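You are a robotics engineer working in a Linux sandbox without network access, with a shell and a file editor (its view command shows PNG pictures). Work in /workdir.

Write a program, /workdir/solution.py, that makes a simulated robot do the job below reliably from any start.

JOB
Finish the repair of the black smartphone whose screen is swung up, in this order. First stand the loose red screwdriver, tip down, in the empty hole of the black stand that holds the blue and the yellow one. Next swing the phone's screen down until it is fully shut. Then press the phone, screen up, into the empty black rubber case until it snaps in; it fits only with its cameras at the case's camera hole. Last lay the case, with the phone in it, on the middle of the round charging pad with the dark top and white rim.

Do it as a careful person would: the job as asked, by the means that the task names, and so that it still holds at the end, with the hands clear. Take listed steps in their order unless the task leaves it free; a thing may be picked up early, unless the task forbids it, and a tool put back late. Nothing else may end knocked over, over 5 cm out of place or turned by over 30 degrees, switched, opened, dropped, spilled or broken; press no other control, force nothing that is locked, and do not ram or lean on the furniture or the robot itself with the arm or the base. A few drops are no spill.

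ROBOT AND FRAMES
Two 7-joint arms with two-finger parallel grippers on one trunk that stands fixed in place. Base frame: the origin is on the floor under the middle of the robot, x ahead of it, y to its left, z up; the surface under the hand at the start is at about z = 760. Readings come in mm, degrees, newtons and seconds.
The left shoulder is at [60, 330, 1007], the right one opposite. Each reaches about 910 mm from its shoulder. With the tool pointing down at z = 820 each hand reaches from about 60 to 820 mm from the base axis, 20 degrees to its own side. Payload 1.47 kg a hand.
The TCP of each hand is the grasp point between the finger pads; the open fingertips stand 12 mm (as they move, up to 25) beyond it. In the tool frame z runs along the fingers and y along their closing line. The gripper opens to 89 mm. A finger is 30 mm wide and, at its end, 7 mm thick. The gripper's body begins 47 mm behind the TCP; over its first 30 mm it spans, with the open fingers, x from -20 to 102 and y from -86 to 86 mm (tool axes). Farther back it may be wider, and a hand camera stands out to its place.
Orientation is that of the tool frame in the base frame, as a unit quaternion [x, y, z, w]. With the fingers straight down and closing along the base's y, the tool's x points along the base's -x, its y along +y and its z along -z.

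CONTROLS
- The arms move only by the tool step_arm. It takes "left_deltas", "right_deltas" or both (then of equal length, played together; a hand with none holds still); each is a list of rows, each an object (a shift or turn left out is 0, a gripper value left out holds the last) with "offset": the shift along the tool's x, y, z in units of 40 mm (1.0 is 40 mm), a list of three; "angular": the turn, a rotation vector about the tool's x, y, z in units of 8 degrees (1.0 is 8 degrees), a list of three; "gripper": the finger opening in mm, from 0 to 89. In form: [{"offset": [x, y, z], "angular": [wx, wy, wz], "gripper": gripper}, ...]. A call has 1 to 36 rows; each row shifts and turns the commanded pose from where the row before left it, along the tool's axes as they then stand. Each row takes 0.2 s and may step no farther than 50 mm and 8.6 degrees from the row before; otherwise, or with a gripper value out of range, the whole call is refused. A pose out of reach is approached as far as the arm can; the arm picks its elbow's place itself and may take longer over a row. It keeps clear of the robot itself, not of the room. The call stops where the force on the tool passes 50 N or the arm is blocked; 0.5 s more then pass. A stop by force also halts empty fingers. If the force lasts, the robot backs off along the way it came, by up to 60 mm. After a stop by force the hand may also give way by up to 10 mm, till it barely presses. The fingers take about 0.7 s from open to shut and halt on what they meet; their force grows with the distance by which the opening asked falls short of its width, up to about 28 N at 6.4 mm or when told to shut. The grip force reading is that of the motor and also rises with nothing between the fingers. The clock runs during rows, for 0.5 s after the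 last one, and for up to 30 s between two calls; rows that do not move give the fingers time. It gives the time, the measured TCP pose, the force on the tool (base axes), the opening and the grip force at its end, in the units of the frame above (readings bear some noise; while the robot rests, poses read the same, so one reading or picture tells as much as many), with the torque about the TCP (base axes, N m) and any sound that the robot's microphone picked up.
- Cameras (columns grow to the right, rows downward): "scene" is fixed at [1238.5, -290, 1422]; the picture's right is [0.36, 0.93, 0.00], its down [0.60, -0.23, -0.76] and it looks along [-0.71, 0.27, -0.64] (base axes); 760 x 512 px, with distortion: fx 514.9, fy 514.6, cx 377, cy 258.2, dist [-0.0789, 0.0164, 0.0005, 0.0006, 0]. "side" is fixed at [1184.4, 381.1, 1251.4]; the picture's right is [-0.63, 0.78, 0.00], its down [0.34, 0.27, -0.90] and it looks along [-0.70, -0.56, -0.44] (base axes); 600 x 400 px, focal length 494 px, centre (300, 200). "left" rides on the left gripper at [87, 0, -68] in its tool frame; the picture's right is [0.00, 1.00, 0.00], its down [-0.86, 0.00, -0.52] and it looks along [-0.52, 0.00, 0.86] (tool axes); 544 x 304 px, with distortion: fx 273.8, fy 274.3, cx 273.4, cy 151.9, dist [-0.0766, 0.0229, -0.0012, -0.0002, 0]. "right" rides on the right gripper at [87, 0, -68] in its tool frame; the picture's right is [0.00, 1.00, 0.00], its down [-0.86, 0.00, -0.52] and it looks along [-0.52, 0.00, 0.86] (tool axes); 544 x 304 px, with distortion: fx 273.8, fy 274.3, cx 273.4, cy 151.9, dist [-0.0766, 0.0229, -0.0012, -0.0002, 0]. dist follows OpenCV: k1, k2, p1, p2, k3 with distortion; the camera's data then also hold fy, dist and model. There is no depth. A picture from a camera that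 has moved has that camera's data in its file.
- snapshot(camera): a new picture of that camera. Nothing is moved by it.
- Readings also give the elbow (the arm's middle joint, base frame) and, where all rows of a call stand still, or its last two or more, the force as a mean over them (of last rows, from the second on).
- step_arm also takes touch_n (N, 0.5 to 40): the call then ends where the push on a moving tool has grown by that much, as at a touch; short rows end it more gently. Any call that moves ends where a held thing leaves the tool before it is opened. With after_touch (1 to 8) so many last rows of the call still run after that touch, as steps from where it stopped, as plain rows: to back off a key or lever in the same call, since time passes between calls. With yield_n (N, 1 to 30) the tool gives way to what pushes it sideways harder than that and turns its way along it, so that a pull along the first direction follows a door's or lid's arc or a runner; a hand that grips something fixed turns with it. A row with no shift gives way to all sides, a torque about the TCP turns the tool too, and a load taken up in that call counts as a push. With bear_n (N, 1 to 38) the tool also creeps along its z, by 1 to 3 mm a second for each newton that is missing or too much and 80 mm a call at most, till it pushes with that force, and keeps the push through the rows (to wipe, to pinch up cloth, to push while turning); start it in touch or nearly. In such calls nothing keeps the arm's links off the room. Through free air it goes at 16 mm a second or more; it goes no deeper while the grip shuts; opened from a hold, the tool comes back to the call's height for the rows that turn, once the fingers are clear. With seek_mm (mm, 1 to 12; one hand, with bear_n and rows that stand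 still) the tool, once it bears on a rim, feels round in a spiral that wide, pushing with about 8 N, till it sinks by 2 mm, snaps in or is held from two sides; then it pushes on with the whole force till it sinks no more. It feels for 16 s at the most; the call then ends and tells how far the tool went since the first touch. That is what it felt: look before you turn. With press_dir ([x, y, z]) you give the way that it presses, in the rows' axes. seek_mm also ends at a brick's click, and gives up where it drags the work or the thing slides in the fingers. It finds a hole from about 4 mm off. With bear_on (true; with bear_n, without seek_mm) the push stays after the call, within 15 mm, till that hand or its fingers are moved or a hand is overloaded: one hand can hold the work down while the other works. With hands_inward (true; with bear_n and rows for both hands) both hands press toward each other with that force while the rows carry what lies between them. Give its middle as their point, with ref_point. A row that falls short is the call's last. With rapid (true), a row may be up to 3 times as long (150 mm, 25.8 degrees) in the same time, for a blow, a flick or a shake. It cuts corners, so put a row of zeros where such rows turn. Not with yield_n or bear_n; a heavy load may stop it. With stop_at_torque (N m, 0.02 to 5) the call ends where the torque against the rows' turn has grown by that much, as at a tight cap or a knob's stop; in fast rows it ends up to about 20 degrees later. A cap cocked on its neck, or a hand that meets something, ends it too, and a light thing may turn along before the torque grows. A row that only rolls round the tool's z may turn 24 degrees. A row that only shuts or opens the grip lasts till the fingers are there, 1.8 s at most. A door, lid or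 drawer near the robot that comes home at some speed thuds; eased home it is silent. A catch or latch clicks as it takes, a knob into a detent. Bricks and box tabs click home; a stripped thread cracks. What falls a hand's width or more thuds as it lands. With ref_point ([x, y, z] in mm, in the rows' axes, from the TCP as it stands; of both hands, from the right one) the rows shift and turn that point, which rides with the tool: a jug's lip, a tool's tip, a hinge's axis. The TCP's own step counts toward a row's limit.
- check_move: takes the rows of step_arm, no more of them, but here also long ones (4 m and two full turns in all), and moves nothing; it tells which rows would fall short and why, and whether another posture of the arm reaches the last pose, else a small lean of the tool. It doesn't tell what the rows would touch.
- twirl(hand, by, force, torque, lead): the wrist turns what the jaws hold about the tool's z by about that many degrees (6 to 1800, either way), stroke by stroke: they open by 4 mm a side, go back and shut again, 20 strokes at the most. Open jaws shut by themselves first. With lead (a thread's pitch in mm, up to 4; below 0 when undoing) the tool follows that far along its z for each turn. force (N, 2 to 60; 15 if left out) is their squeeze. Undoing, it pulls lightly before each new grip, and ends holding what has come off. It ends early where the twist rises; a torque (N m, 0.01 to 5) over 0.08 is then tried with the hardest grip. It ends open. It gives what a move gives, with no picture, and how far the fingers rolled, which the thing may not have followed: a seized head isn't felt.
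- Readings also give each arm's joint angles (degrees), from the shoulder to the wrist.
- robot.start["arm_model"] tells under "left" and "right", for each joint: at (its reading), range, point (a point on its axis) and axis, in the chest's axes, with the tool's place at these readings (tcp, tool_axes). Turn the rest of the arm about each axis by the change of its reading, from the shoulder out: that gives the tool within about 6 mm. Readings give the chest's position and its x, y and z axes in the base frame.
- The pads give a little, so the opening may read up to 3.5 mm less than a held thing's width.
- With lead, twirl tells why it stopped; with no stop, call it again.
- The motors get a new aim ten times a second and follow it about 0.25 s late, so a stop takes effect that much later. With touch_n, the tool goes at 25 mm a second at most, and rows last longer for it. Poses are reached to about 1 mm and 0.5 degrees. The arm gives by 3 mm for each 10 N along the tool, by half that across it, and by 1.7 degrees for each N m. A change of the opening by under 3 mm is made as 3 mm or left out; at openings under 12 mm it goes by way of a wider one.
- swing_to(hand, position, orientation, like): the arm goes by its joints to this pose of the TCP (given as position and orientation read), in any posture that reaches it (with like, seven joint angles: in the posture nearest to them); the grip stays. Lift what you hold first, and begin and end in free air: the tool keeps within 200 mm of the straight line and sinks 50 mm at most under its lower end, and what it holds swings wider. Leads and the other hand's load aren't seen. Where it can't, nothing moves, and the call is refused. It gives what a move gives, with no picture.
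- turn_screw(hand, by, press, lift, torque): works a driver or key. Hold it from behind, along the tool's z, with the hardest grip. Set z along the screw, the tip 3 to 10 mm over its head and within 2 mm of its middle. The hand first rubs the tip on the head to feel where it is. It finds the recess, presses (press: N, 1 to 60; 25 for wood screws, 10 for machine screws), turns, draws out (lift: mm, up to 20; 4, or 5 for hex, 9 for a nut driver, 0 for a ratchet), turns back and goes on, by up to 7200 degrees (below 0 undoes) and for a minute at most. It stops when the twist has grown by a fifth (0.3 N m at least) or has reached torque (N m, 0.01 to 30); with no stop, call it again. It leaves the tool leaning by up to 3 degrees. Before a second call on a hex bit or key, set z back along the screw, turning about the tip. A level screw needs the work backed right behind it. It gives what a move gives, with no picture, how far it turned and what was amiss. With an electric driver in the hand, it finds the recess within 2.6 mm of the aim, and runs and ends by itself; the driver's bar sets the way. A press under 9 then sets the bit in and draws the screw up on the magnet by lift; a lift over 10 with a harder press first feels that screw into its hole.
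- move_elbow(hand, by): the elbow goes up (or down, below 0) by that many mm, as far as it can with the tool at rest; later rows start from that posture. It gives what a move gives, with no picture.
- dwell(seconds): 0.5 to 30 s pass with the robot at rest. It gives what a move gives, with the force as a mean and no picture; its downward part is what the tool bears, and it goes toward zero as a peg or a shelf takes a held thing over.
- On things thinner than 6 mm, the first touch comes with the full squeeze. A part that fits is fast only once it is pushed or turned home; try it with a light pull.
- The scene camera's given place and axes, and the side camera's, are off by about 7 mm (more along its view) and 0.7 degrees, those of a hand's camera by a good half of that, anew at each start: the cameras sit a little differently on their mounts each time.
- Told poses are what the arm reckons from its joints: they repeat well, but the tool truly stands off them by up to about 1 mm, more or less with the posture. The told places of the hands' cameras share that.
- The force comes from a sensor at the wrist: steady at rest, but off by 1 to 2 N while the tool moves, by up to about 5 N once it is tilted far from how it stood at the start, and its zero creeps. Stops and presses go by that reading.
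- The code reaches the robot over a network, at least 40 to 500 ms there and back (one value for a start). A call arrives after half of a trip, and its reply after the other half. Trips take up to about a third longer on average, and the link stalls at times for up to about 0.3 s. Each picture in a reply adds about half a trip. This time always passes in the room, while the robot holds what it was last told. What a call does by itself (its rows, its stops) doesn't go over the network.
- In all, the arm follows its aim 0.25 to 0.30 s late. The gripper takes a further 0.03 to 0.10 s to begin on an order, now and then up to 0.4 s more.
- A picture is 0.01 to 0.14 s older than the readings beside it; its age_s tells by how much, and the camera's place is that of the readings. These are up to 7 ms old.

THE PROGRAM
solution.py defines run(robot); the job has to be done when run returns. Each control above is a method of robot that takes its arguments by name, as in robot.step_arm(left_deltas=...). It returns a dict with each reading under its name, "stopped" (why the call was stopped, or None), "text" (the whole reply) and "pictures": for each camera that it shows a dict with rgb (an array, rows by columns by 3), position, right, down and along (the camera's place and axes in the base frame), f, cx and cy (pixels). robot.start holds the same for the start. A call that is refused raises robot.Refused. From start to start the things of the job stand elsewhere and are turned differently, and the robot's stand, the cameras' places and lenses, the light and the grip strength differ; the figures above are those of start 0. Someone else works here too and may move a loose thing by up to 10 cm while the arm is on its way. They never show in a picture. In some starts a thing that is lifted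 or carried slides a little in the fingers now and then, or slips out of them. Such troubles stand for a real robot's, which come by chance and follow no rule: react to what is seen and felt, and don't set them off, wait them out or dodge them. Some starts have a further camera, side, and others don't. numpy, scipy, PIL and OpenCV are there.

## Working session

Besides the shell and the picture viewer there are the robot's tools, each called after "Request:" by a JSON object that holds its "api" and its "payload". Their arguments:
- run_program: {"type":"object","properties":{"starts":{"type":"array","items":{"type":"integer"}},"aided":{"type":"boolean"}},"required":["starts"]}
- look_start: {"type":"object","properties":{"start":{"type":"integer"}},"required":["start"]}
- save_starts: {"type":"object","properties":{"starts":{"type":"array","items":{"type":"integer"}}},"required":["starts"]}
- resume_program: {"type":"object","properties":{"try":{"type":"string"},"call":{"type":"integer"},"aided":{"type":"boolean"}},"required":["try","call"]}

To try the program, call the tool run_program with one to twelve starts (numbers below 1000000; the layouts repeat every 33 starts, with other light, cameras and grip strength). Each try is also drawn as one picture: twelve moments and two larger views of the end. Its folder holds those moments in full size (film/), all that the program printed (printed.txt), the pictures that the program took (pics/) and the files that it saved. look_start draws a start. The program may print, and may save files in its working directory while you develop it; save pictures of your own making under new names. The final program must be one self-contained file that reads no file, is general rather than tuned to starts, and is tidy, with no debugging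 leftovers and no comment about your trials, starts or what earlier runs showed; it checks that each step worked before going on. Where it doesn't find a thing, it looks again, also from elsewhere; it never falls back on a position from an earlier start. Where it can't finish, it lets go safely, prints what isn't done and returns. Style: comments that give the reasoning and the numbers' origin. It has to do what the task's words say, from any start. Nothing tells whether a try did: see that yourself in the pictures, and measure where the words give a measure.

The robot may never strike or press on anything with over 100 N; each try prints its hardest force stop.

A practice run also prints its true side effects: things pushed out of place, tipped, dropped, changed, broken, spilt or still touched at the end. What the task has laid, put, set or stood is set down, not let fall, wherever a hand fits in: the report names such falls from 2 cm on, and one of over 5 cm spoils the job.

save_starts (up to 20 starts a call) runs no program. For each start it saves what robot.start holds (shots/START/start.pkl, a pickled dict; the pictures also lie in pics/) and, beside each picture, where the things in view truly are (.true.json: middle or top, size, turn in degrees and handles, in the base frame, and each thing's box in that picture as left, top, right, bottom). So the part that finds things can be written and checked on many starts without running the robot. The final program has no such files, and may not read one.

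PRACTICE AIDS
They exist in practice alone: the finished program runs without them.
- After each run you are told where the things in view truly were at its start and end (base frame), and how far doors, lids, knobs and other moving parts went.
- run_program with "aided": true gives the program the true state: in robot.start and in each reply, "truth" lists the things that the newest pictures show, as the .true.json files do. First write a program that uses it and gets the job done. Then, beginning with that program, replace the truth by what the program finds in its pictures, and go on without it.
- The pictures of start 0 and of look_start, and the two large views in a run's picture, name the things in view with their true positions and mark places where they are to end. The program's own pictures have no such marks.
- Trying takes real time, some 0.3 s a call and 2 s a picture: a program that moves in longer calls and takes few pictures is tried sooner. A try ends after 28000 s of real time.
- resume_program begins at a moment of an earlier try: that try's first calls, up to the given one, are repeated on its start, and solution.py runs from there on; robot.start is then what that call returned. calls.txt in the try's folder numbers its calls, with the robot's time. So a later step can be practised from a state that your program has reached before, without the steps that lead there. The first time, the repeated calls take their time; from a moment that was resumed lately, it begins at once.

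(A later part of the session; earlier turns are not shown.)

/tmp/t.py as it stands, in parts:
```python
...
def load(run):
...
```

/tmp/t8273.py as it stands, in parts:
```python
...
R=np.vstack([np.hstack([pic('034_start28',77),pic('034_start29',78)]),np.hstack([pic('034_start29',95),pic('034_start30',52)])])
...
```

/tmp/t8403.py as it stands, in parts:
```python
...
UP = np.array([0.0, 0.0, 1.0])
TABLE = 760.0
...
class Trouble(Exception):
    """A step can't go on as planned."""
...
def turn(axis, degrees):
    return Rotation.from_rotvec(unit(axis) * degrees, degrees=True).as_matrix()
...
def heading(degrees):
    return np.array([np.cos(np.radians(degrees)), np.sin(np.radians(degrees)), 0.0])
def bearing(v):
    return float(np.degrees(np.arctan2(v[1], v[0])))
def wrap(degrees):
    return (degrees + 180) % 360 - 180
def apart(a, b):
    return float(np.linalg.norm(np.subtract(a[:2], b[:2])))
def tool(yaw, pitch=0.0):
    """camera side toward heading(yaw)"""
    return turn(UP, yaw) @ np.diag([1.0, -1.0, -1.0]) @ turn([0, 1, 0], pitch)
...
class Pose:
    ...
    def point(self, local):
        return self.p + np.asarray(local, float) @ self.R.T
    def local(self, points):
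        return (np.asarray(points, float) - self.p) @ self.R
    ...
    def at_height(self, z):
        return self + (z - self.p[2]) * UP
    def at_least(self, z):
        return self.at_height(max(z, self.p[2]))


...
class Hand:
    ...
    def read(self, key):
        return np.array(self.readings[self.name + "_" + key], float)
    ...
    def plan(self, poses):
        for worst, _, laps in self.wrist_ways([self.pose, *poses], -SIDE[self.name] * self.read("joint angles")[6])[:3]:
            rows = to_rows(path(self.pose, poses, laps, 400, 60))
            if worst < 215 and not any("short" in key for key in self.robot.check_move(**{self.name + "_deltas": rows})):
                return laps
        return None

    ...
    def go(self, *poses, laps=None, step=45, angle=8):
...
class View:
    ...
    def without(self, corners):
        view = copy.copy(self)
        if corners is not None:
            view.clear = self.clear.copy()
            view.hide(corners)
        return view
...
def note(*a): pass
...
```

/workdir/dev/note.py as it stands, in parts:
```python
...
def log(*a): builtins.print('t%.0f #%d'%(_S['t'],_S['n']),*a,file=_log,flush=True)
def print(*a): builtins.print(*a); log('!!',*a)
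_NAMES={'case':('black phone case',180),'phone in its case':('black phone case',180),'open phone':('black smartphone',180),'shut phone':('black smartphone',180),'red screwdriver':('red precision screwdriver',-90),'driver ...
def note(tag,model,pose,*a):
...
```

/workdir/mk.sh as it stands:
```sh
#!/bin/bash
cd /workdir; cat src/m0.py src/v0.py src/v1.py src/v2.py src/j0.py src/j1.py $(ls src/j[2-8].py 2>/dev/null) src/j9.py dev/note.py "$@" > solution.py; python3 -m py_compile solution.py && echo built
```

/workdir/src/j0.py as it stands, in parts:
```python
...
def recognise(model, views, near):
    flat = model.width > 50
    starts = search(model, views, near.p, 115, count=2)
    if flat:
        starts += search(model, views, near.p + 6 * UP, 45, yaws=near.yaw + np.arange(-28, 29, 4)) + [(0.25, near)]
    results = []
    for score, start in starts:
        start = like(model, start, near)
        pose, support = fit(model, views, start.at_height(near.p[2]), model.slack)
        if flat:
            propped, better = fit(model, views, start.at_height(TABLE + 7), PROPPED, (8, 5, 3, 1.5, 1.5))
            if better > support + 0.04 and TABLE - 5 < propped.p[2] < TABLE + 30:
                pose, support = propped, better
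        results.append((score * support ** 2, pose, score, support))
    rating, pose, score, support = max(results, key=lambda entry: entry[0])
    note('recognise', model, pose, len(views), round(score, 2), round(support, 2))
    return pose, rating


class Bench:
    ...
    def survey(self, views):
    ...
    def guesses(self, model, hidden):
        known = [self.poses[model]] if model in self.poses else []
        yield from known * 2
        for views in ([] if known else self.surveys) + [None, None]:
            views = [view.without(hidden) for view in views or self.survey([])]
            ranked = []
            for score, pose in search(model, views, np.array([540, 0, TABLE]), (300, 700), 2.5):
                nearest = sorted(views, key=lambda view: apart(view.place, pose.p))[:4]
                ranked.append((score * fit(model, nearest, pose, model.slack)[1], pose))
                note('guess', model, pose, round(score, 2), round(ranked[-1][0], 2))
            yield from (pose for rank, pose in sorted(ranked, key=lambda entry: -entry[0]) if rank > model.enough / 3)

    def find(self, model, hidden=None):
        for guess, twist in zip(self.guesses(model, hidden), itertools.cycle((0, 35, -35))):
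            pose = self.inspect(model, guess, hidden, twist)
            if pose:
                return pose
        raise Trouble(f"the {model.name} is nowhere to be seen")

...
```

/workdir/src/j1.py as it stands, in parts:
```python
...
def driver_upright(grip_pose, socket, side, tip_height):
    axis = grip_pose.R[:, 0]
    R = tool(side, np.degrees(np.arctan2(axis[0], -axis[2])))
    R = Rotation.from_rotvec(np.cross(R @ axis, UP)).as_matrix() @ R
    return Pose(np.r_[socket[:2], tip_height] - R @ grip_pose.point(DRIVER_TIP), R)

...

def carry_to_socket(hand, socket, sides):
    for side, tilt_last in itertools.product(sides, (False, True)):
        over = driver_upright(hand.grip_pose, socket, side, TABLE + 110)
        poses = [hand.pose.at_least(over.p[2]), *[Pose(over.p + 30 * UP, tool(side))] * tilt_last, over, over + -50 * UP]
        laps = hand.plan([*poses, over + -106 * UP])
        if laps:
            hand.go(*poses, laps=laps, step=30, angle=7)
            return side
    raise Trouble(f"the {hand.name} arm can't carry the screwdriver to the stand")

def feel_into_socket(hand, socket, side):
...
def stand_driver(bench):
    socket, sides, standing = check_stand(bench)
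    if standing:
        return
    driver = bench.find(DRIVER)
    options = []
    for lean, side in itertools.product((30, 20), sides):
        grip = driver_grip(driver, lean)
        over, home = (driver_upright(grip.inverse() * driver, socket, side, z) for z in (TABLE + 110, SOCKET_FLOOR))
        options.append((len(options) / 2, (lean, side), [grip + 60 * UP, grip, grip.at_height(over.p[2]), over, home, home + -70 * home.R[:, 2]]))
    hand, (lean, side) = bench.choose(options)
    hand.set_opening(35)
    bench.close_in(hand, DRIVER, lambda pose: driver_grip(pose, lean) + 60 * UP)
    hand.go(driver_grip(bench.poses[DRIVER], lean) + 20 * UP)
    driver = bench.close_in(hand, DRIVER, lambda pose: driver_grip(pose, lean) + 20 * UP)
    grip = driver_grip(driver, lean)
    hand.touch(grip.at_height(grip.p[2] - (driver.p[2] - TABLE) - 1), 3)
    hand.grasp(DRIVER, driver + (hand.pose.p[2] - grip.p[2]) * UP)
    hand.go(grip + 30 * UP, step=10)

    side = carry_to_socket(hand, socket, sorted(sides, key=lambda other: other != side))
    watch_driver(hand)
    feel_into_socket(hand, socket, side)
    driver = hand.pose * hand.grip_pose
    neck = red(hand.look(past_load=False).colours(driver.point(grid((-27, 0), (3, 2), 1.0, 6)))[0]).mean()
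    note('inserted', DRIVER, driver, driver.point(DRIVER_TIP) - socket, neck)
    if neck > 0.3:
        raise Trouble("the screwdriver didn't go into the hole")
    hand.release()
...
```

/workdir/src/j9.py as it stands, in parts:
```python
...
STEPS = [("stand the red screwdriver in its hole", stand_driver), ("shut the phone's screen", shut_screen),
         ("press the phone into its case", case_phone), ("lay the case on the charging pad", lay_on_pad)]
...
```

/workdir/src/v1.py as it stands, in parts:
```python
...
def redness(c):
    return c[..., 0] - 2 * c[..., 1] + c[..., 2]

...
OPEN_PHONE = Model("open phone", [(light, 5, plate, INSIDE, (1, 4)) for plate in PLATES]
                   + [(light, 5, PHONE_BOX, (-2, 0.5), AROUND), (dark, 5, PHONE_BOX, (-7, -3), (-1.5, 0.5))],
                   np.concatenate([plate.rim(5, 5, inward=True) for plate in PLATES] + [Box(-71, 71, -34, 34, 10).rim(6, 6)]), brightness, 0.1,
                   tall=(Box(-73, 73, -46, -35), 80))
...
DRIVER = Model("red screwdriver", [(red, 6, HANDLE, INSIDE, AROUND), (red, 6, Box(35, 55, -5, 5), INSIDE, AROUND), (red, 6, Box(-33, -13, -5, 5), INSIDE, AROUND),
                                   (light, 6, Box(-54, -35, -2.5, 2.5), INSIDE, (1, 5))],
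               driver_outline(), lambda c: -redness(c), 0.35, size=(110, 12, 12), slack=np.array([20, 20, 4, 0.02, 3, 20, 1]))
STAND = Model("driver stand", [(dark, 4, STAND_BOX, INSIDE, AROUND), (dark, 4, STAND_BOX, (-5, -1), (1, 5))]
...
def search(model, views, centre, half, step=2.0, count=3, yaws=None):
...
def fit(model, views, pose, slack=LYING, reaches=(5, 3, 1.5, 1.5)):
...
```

View /workdir/v/a.png

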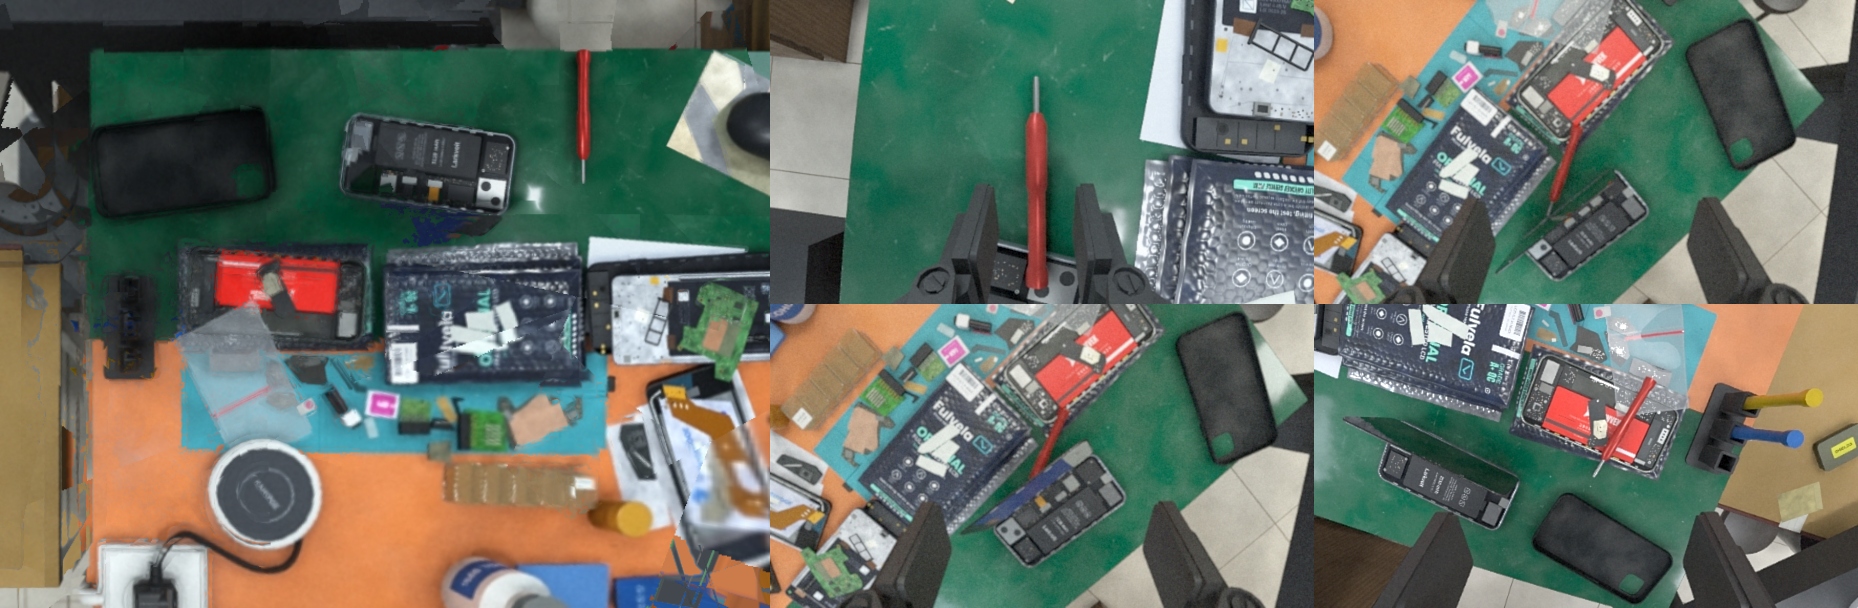

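```bash
cd /workdir && for r in 21 28 29 30; do echo == $r; sed -n '/DROP/,$p' runs/034_start$r/log.txt | grep -E "DROP|guess|recognise red|STOP|!!" | sed -E 's/  +/ /g; s/\[ /[/g; s/ \]/]/g; s/red screwdriver //; s/tilt [^ ]*//' | cut -c1-120 | awk '!s[substr($0,index($0,$3),22)]++' | head -16; done
python3 - <<'EOF'
import json,glob,numpy as np
np.set_printoptions(precision=0,suppress=True,linewidth=200)
import collections
A=collections.defaultdict(list)
for s in range(33):
    T={}
    for f in glob.glob(f'/workdir/shots/{s}/**/*.true.json',recursive=True):
        for t in json.load(open(f))['things']: T[t['name']]=t
    if 'opened phone' not in T: continue
    o=T['opened phone']; c=np.array(o['centre']); a=np.radians(o['yaw']); R=np.array([[np.cos(a),-np.sin(a),0],[np.sin(a),np.cos(a),0],[0,0,1]])
    for k,t in T.items():
        p=np.array(t.get('centre',t.get('top'))); q=(p-c)@R; A[k].append([q[0],q[1],t.get('foot_top_z',[0,0])[1],(t.get('yaw',0)-o['yaw']+180)%360-180])
for k,v in A.items(): v=np.array(v); print(k.ljust(34),len(v),v.min(0),v.max(0))
EOF
```

```text
== 21
t83 #40 DROP 261.08836255381414 [82.6 246.9 143.3]
t85 #42 !! Trying to stand the in its hole: the red screwdriver slipped out of the fingers.
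t109 #55 recognise [493.6 -63.7 758.5] yaw -149.0 ERR [234.3 -791.9 758.5] -79.0  2 0.3 0.39
t119 #59 recognise [487.5 -58.1 764.3] yaw -139.2 ERR [228.6 -786. 764.3] -69.2  2 0.31 0.91
t150 #77 guess [505. -70. 760.] yaw -168.0 ERR [246. -798. 760.] -98.0  0.37 0.17
t150 #77 guess [792.5 357.5 760.] yaw 124.0 ERR [533.5 -370.5 760.] -166.0  0.28 0.24
t150 #77 guess [532.5 305. 760.] yaw 36.0 ERR [273.5 -423. 760.] 106.0  0.27 0.06
t164 #78 STOP stopped (left hand): the force on the tool passed its limit at 110 N (the readings are from after th
t179 #93 recognise [484.6 -108.9 765.2] yaw 40.3 ERR [225.6 -836.9 765.2] 110.3  2 0.36 0.52
t208 #112 guess [510. -77.5 760.] yaw -156.0 ERR [251. -805.5 760.] -86.0  0.37 0.13
t208 #112 guess [472.5 415. 760.] yaw 8.0 ERR [213.5 -313. 760.] 78.0  0.34 0.05
t208 #112 guess [792.5 360. 760.] yaw 124.0 ERR [533.5 -368. 760.] -166.0  0.33 0.28
t227 #119 recognise [797.5 356. 758.1] yaw 123.2 ERR [538.3 -371.8 758.1] -166.8  2 0.35 0.84
t242 #124 recognise [471.5 -71.9 764.5] yaw 40.5 ERR [212.4 -799.9 764.5] 110.5  2 0.38 0.88
t264 #133 recognise [490.4 -63. 760.9] yaw -121.2 ERR [231.3 -791. 760.9] -51.2  2 0.31 0.4
t273 #137 recognise [487.4 -57.7 765.2] yaw -139.4 ERR [228.5 -785.6 765.2] -69.4  2 0.31 0.89
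== 28
t98 #51 DROP 253.25389455414987 [-111.6 223.6 149.5]
t101 #53 !! Trying to stand the in its hole: the red screwdriver slipped out of the fingers.
t124 #66 recognise [310.9 506.5 757.6] yaw 96.4 ERR [1.9 -21.5 -4.4] -175.6  2 0.4 0.99
t134 #70 recognise [308.6 529.8 760.1] yaw -83.4 ERR [-0.4 1.9 -1.9] 4.6  2 0.68 0.93
t167 #90 recognise [309.2 528.3 765.2] yaw -83.4 ERR [0.2 0.5 3.2] 4.6  2 0.75 0.97
t201 #110 recognise [309. 528.1 763.2] yaw -83.3 ERR [0. 0.1 1.2] 3.7  2 0.7 0.97
t235 #130 recognise [309.1 527.6 762.2] yaw -83.3 ERR [0.1 -0.2 0.2] 3.7  2 0.7 0.95
t270 #150 recognise [311.5 525.4 762.1] yaw -83.8 ERR [0.5 0.5 0.1] 7.2  2 0.69 1.0
t304 #170 recognise [310.7 522.4 762.6] yaw -84.9 ERR [-0.3 -0.5 0.6] 6.1  2 0.71 0.95
t337 #190 recognise [311.4 520.8 757.8] yaw -85.1 ERR [0.3 -2.1 -4.2] 5.9  2 0.73 0.97
t372 #210 recognise [312.8 500.7 761.] yaw 94.7 ERR [1.8 -21.3 -1.] -172.3  2 0.68 0.94
t494 #270 recognise [312.3 529.3 763.3] yaw -86.3 ERR [0.3 0.4 1.3] 8.7  2 0.64 0.96
t533 #287 STOP stopped in row 31 (left hand): the held thing left the tool; the commanded pose is now the measured 
t534 #288 !! Not done: stand the in its hole; shut the phone's screen; press the phone into its case; lay the case on th
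== 29
t98 #39 DROP 367.7196217458647 [124.8 342.2 141.3]
t101 #41 !! Trying to stand the in its hole: the red screwdriver slipped out of the fingers.
t129 #53 recognise [616.6 193.8 760.1] yaw 154.2 ERR [-0.3 -0.2 0.1] 179.2  2 0.75 0.97
t154 #65 STOP stopped in row 18 (left hand): the held thing left the tool; the commanded pose is now the measured 
t184 #78 recognise [562.6 52.2 757.4] yaw -111.9 ERR [0.6 1.1 -6.6] -175.9  2 0.59 0.96
t225 #95 recognise [536.2 -15.1 760.6] yaw 70.0 ERR [-25.7 -64.9 -3.4] 6.0  2 0.49 0.66
t236 #99 recognise [535.4 -16.1 761.3] yaw 68.5 ERR [-26.8 -66.6 -2.7] 4.5  2 0.49 0.57
t278 #117 guess [537.5 -15. 760.] yaw 72.0 ERR [-24.5 -65. -4.] 8.0  0.42 0.25
t278 #117 guess [577.5 382.5 760.] yaw -96.0 ERR [15.5 332.5 -4.] -160.0  0.21 0.02
t278 #117 guess [565. 60. 760.] yaw -108.0 ERR [3. 10. -4.] -172.0  0.17 0.04
t298 #121 recognise [536.2 -14.5 762.4] yaw 68.4 ERR [-25.9 -64.8 -1.6] 4.4  2 0.47 0.62
t339 #140 guess [515. -27.5 760.] yaw -140.0 ERR [-47. -77.5 -4.] 156.0  0.4 0.4
t339 #140 guess [827.5 400. 760.] yaw 124.0 ERR [265.5 350. -4.] 60.0  0.32 0.26
t339 #140 guess [482.5 427.5 760.] yaw 4.0 ERR [-79.5 377.5 -4.] -60.0  0.24 0.03
t360 #144 recognise [537.5 -12.8 765.] yaw 69.1 ERR [-24.5 -62.9 1.] 5.1  2 0.49 0.65
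t401 #166 recognise [535.3 -15.6 759.7] yaw 69.6 ERR [-26.7 -65.4 -4.3] 5.6  2 0.49 0.63
== 30
t86 #39 DROP 140.85154971711725 [37. 135.6 144.2]
t88 #41 !! Trying to stand the in its hole: the red screwdriver slipped out of the fingers.
t111 #52 recognise [472.3 -103.9 768.] yaw -56.6 ERR [0.1 1.3 -2.] -0.6  2 0.61 0.7
t154 #75 guess [470. -102.5 760.] yaw -56.0 ERR [-2. 2.5 -10.] 0.0  0.47 0.34
t154 #75 guess [790. 362.5 760.] yaw 124.0 ERR [318. 467.5 -10.] -180.0  0.3 0.22
t154 #75 guess [537.5 305. 760.] yaw 44.0 ERR [65.5 410. -10.] 100.0  0.22 0.05
t172 #79 recognise [472.5 -106.8 760.5] yaw -56.0 ERR [0.4 -1.7 -9.5] -0.0  2 0.68 0.64
t187 #85 recognise [792.8 363.4 758.7] yaw 123.2 ERR [320.7 468.4 -11.3] 179.2  2 0.38 0.77
t216 #103 guess [472.5 -100. 760.] yaw -56.0 ERR [0.5 5. -10.] 0.0  0.65 0.5
t216 #103 guess [475. 415. 760.] yaw 12.0 ERR [3. 520. -10.] 68.0  0.34 0.05
t234 #107 recognise [471.6 -103. 767.5] yaw -56.5 ERR [-0.5 2.1 -2.5] -0.5  2 0.63 0.7
t244 #111 STOP stopped in row 1 (left hand): the arm was blocked (hand on something outside); the commanded pose is
t262 #120 recognise [472.2 -103.7 768.] yaw -56.7 ERR [0.1 1.5 -2.] -0.7  2 0.61 0.71
t272 #124 recognise [472.4 -104.2 767.8] yaw -56.3 ERR [0.2 1.1 -2.2] -0.3  2 0.61 0.69
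t303 #143 guess [482.5 -120. 760.] yaw 124.0 ERR [10.5 -15. -10.] -180.0  0.39 0.32
t303 #143 guess [487.5 405. 760.] yaw 12.0 ERR [15.5 510. -10.] 68.0  0.28 0.06
red precision screwdriver          25 [-256. -172.  772.    4.] [-254. -172.  772.    4.]
front driver stand hole            25 [123.   7.   0.   4.] [124.   8.   0.   4.]
phone screen                       25 [-122.  -85.    0.   94.] [-122.  -84.    0.  139.]
black phone case                   25 [  24. -173.  770. -172.] [ 116. -104.  770.  139.]
charging pad                       25 [  -9.  165.    0. -106.] [ 69. 367.   0. 179.]
blue precision screwdriver         25 [119.  36. 874.   4.] [119.  38. 874.   4.]
yellow precision screwdriver       25 [116.  64. 874.   4.] [117.  66. 874.   4.]
black driver stand                 25 [121.  35. 802.   4.] [122.  36. 802.   4.]
black speaker module               25 [ -2.  -6. 773. -58.] [ -0.  -6. 773. -58.]
grey loudspeaker                   23 [ 29.  57. 765.   4.] [ 30.  59. 765.   4.]
red phone battery                  25 [ -1. -11. 770.   0.] [  1. -10. 770.   0.]
opened phone                       25 [  0.   0. 771.   0.] [  0.   0. 771.   0.]
flat screen pouch                  19 [ -1.  -1. 764.   5.] [ -1.   1. 764.   5.]
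clear zip bag                      20 [17. 76.  0. 94.] [ 24.  79.   0. 139.]
wireless charging pad cord         6 [ 42. 162.   0. 139.] [ 76. 167.   0. 139.]
black sub board                    14 [-12.  64. 762.   4.] [-11.  65. 762.   4.]
case side button                   10 [ -13. -194.    0.  139.] [161. -64.   0. 139.]
black phone battery                10 [-123. -131.  765.   -4.] [-122. -130.  765.   -4.]
black smartphone                   6 [-125. -123.  766.   -4.] [-124. -122.  766.   -4.]
screen connector                   5 [-132. -104.    0.  139.] [-131. -103.    0.  139.]
battery connector                  4 [-110. -105.    0.  139.] [-110. -103.    0.  139.]
grey earpiece flex                 6 [-13.  88. 762.   4.] [-13.  89. 762.   4.]
black card tray                    1 [-330.   -5.  773.   75.] [-330.   -5.  773.   75.]
white paper slip                   1 [-336.  -27.    0.   94.] [-336.  -27.    0.   94.]
```

```bash
cd /workdir && python3 - <<'EOF'
import re,glob,numpy as np,collections
G=collections.defaultdict(list); R=collections.defaultdict(list)
for f in sorted(glob.glob('runs/0[23]*/log.txt')):
    dropped=False
    for l in open(f):
        if 'DROP' in l or '!!' in l: dropped=True
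        m=re.match(r't\d+ #\d+ (guess|recognise) (.*?) \[(.*?)\] yaw (\S+) ERR \[(.*?)\] (\S+) tilt \S+ (.*)',l)
        if not m: continue
        e=np.array(m[5].split(),float); v=[float(x) for x in m[7].split()]; ok=np.hypot(*e[:2])<9
        (G if m[1]=='guess' else R)[(m[2],ok,dropped)].append(v[-2:])
np.set_printoptions(precision=2,suppress=True,linewidth=200)
for k in sorted(G):
    v=np.array(G[k]); print('guess',k,len(v),'rank',np.percentile(v[:,1],[0,5,50,95,100]))
for k in sorted(R):
    v=np.array(R[k]); print('recog',k,len(v),'score',np.percentile(v[:,0],[0,5,50,100]),'sup',np.percentile(v[:,1],[0,5,50,100]))
EOF
```

```text
guess ('case', np.False_, False) 54 rank [0.05 0.06 0.18 0.23 0.25]
guess ('case', np.False_, True) 35 rank [0.06 0.06 0.1  0.24 0.32]
guess ('case', np.True_, False) 27 rank [0.41 0.46 0.68 0.78 0.79]
guess ('case', np.True_, True) 16 rank [0.18 0.29 0.5  0.66 0.7 ]
guess ('charging pad', np.False_, False) 18 rank [0.03 0.03 0.07 0.18 0.18]
guess ('charging pad', np.False_, True) 42 rank [0.   0.02 0.11 0.17 0.19]
guess ('charging pad', np.True_, False) 9 rank [0.4  0.41 0.54 0.62 0.62]
guess ('charging pad', np.True_, True) 21 rank [0.45 0.48 0.6  0.65 0.7 ]
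guess ('driver stand', np.False_, False) 86 rank [0.   0.   0.   0.18 0.34]
guess ('driver stand', np.False_, True) 8 rank [0.   0.   0.04 0.1  0.12]
guess ('driver stand', np.True_, False) 43 rank [0.46 0.54 0.76 0.78 0.84]
guess ('driver stand', np.True_, True) 4 rank [0.4  0.4  0.47 0.66 0.69]
guess ('open phone', np.False_, False) 40 rank [0.02 0.04 0.05 0.08 0.08]
guess ('open phone', np.False_, True) 26 rank [0.   0.02 0.06 0.08 0.09]
guess ('open phone', np.True_, False) 20 rank [0.11 0.24 0.32 0.36 0.36]
guess ('open phone', np.True_, True) 10 rank [0.23 0.23 0.24 0.33 0.33]
guess ('phone in its case', np.False_, True) 48 rank [0.06 0.08 0.12 0.23 0.23]
guess ('red screwdriver', np.False_, False) 58 rank [0.02 0.03 0.17 0.32 0.33]
guess ('red screwdriver', np.False_, True) 141 rank [0.02 0.03 0.18 0.32 0.8 ]
guess ('red screwdriver', np.True_, False) 29 rank [0.66 0.69 0.74 0.8  0.84]
guess ('red screwdriver', np.True_, True) 18 rank [0.04 0.3  0.38 0.54 0.54]
guess ('shut phone', np.False_, True) 60 rank [0.04 0.05 0.13 0.2  0.21]
recog ('case', np.False_, False) 2 score [0.29 0.3  0.35 0.42] sup [0.4  0.4  0.43 0.47]
recog ('case', np.False_, True) 28 score [0.17 0.21 0.3  0.44] sup [0.07 0.09 0.21 0.56]
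recog ('case', np.True_, False) 27 score [0.39 0.39 0.75 0.89] sup [0.89 0.91 0.96 0.99]
recog ('case', np.True_, True) 43 score [0.28 0.35 0.6  0.81] sup [0.28 0.69 0.92 0.98]
recog ('charging pad', np.True_, False) 9 score [0.61 0.61 0.64 0.71] sup [0.89 0.9  0.97 1.  ]
recog ('charging pad', np.True_, True) 24 score [0.55 0.58 0.69 0.73] sup [0.83 0.92 0.99 1.  ]
recog ('driver stand', np.False_, True) 3 score [0.14 0.18 0.59 0.59] sup [0.2  0.2  0.23 0.3 ]
recog ('driver stand', np.True_, False) 55 score [0.53 0.58 0.74 0.79] sup [0.57 0.72 0.95 0.97]
recog ('driver stand', np.True_, True) 71 score [0.51 0.54 0.72 0.81] sup [0.21 0.5  0.93 0.97]
recog ('open phone', np.False_, True) 4 score [0.13 0.13 0.15 0.2 ] sup [0.26 0.26 0.28 0.54]
recog ('open phone', np.True_, False) 26 score [0.4  0.41 0.47 0.57] sup [0.76 0.76 0.82 0.85]
recog ('open phone', np.True_, True) 10 score [0.31 0.33 0.43 0.52] sup [0.57 0.66 0.79 0.84]
recog ('phone in its case', np.False_, True) 50 score [0.13 0.17 0.31 0.37] sup [0.11 0.2  0.27 0.62]
recog ('phone in its case', np.True_, False) 14 score [0.64 0.7  0.83 0.88] sup [0.9  0.93 0.96 0.99]
recog ('phone in its case', np.True_, True) 69 score [0.39 0.5  0.75 0.94] sup [0.71 0.86 0.95 0.98]
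recog ('red screwdriver', np.False_, True) 92 score [0.12 0.3  0.37 0.68] sup [0.23 0.34 0.65 0.99]
recog ('red screwdriver', np.True_, False) 29 score [0.68 0.73 0.78 0.83] sup [0.93 0.93 0.97 1.  ]
recog ('red screwdriver', np.True_, True) 66 score [0.39 0.58 0.65 0.82] sup [0.64 0.67 0.72 1.  ]
recog ('shut phone', np.False_, True) 80 score [0.2  0.22 0.31 0.51] sup [0.1  0.12 0.24 0.97]
recog ('shut phone', np.True_, False) 26 score [0.8  0.81 0.91 0.95] sup [0.93 0.96 0.98 0.99]
recog ('shut phone', np.True_, True) 43 score [0.25 0.38 0.84 0.95] sup [0.49 0.58 0.96 0.99]
```

```bash
cd /workdir && cp -r src old/src_035 && python3 - <<'EOF'
import re
def sub(f,a,b):
    s=open(f).read(); assert s.count(a)==1,(f,a,s.count(a)); open(f,'w').write(s.replace(a,b))
sub('src/j1.py','''def carry_to_socket(hand, socket, sides):
    for side, tilt_last in itertools.product(sides, (False, True)):
        over = driver_upright(hand.grip_pose, socket, side, TABLE + 110)
        poses = [hand.pose.at_least(over.p[2]), *[Pose(over.p + 30 * UP, tool(side))] * tilt_last, over, over + -50 * UP]
        laps = hand.plan([*poses, over + -106 * UP])
        if laps:
            hand.go(*poses, laps=laps, step=30, angle=7)
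            return side
    raise Trouble(f"the {hand.name} arm can't carry the screwdriver to the stand")
''','''def way_round_screen(phone, start, socket):
    middle, room = np.array([0, -42]), np.array([180, 120])
    ends = [(phone.local(point)[:2] - middle) / room for point in (start, socket)]
    first, last = (np.arctan2(x, -y) for x, y in ends)
    sign = np.copysign(1, last - first)
    joins, leaves = (sign * np.arccos(1 / max(np.hypot(*end), 1)) for end in ends)
    spots = [phone.point([*middle + room * [np.sin(a), -np.cos(a)], 0]) for a in np.arange(first + joins, last - leaves, sign / 2)]
    spots = [spot for spot in spots if apart(spot, socket) > 160]
    rest = ([start] + spots)[-1] - socket
    return spots + [socket + 160 * heading(bearing(rest))] * bool(np.hypot(*rest[:2]) > 160)

def carry_to_socket(hand, phone, socket, sides):
    start = hand.pose
    spots = way_round_screen(phone, start.p, socket)
    for side, tilt_last, laps in itertools.product(sides, (False, True), (0, 1, None)):
        over = driver_upright(hand.grip_pose, socket, side, TABLE + 110)
        swing = wrap(side - bearing(start.R[:, 0]))
        swing = 0 if laps is None or len(spots) < 3 else swing - 360 * laps * np.sign(swing)
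        low = [Pose(spot, turn(UP, swing * ((i + 1) / len(spots)) ** 1.5) @ start.R).at_height(start.p[2]) for i, spot in enumerate(spots)]
        poses = [*low, [start, *low][-1].at_least(over.p[2]), *[Pose(over.p + 30 * UP, tool(side))] * tilt_last, over, over + -50 * UP]
        laps = hand.plan([*poses, over + -106 * UP])
        if laps and not (swing and any(laps)):
            note('carry', None, None, len(spots), side, swing, tilt_last, laps)
            hand.go(*poses, laps=laps, step=30, angle=7)
            return side
    raise Trouble(f"the {hand.name} arm can't carry the screwdriver to the stand")
''')
sub('src/j1.py','''    driver = bench.find(DRIVER)
    options''','''    phone = bench.poses.get(OPEN_PHONE) or bench.find(OPEN_PHONE)
    driver = bench.find(DRIVER)
    options''')
sub('src/j1.py','''    hand.go(grip + 30 * UP, step=10)

    side = carry_to_socket(hand, socket,''','''    hand.go(grip + (TABLE + 38 - min(driver.p[2], TABLE + 12)) * UP, step=10)

    side = carry_to_socket(hand, phone, socket,''')
sub('src/j0.py','''        known = [self.poses[model]] if model in self.poses else []
        yield from known * 2
        for views in ([] if known else self.surveys) + [None, None]:
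            views = [view.without(hidden) for view in views or self.survey([])]
            ranked = []
            for score, pose in search(model, views, np.array([540, 0, TABLE]), (300, 700), 2.5):
                nearest = sorted(views, key=lambda view: apart(view.place, pose.p))[:4]
                ranked.append((score * fit(model, nearest, pose, model.slack)[1], pose))
                note('guess', model, pose, round(score, 2), round(ranked[-1][0], 2))
            yield from (pose for rank, pose in sorted(ranked, key=lambda entry: -entry[0]) if rank > model.enough / 3)
''','''        known = self.poses.get(model)
        yield from [known] * (2 if known else 0)
        centre, half = (known.at_height(TABLE).p, 200) if known else (np.array([540, 0, TABLE]), (300, 700))
        for views in ([] if known else self.surveys) + [None] * min(2, 6 - len(self.surveys)):
            views = [view.without(hidden) for view in views or self.survey([])]
            ranked = []
            for score, pose in search(model, views, centre, half, 2.5):
                nearest = sorted(views, key=lambda view: apart(view.place, pose.p))[:4]
                ranked.append((score * fit(model, nearest, pose, model.slack)[1], pose))
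                note('guess', model, pose, round(score, 2), round(ranked[-1][0], 2))
            ranked.sort(key=lambda entry: -entry[0])
            yield from (pose for rank, pose in ranked if rank > max(model.enough / 2, ranked[0][0] * 0.6) and (not known or apart(pose.p, centre) < 200))
''')
sub('src/j0.py','''        results.append((score * support ** 2, pose, score, support))''','''        results.append((score * support ** 2 * (flat or model is not DRIVER or score > 0.52), pose, score, support))''')
sub('src/v1.py','''lambda c: -redness(c), 0.35,''','''lambda c: -redness(c), 0.24,''')
EOF
sed -i "s/^SEED=.*/SEED=1; WHAT='d'; P_RANGE=(5,60); C_RANGE=(10,300); D_RANGE=(150,420)/" dev/x_drop.py
cat > dev/x_first.py <<'EOF'
del STEPS[1:]
EOF
./mk.sh dev/x_drop.py dev/x_first.py
```

```text
built
```

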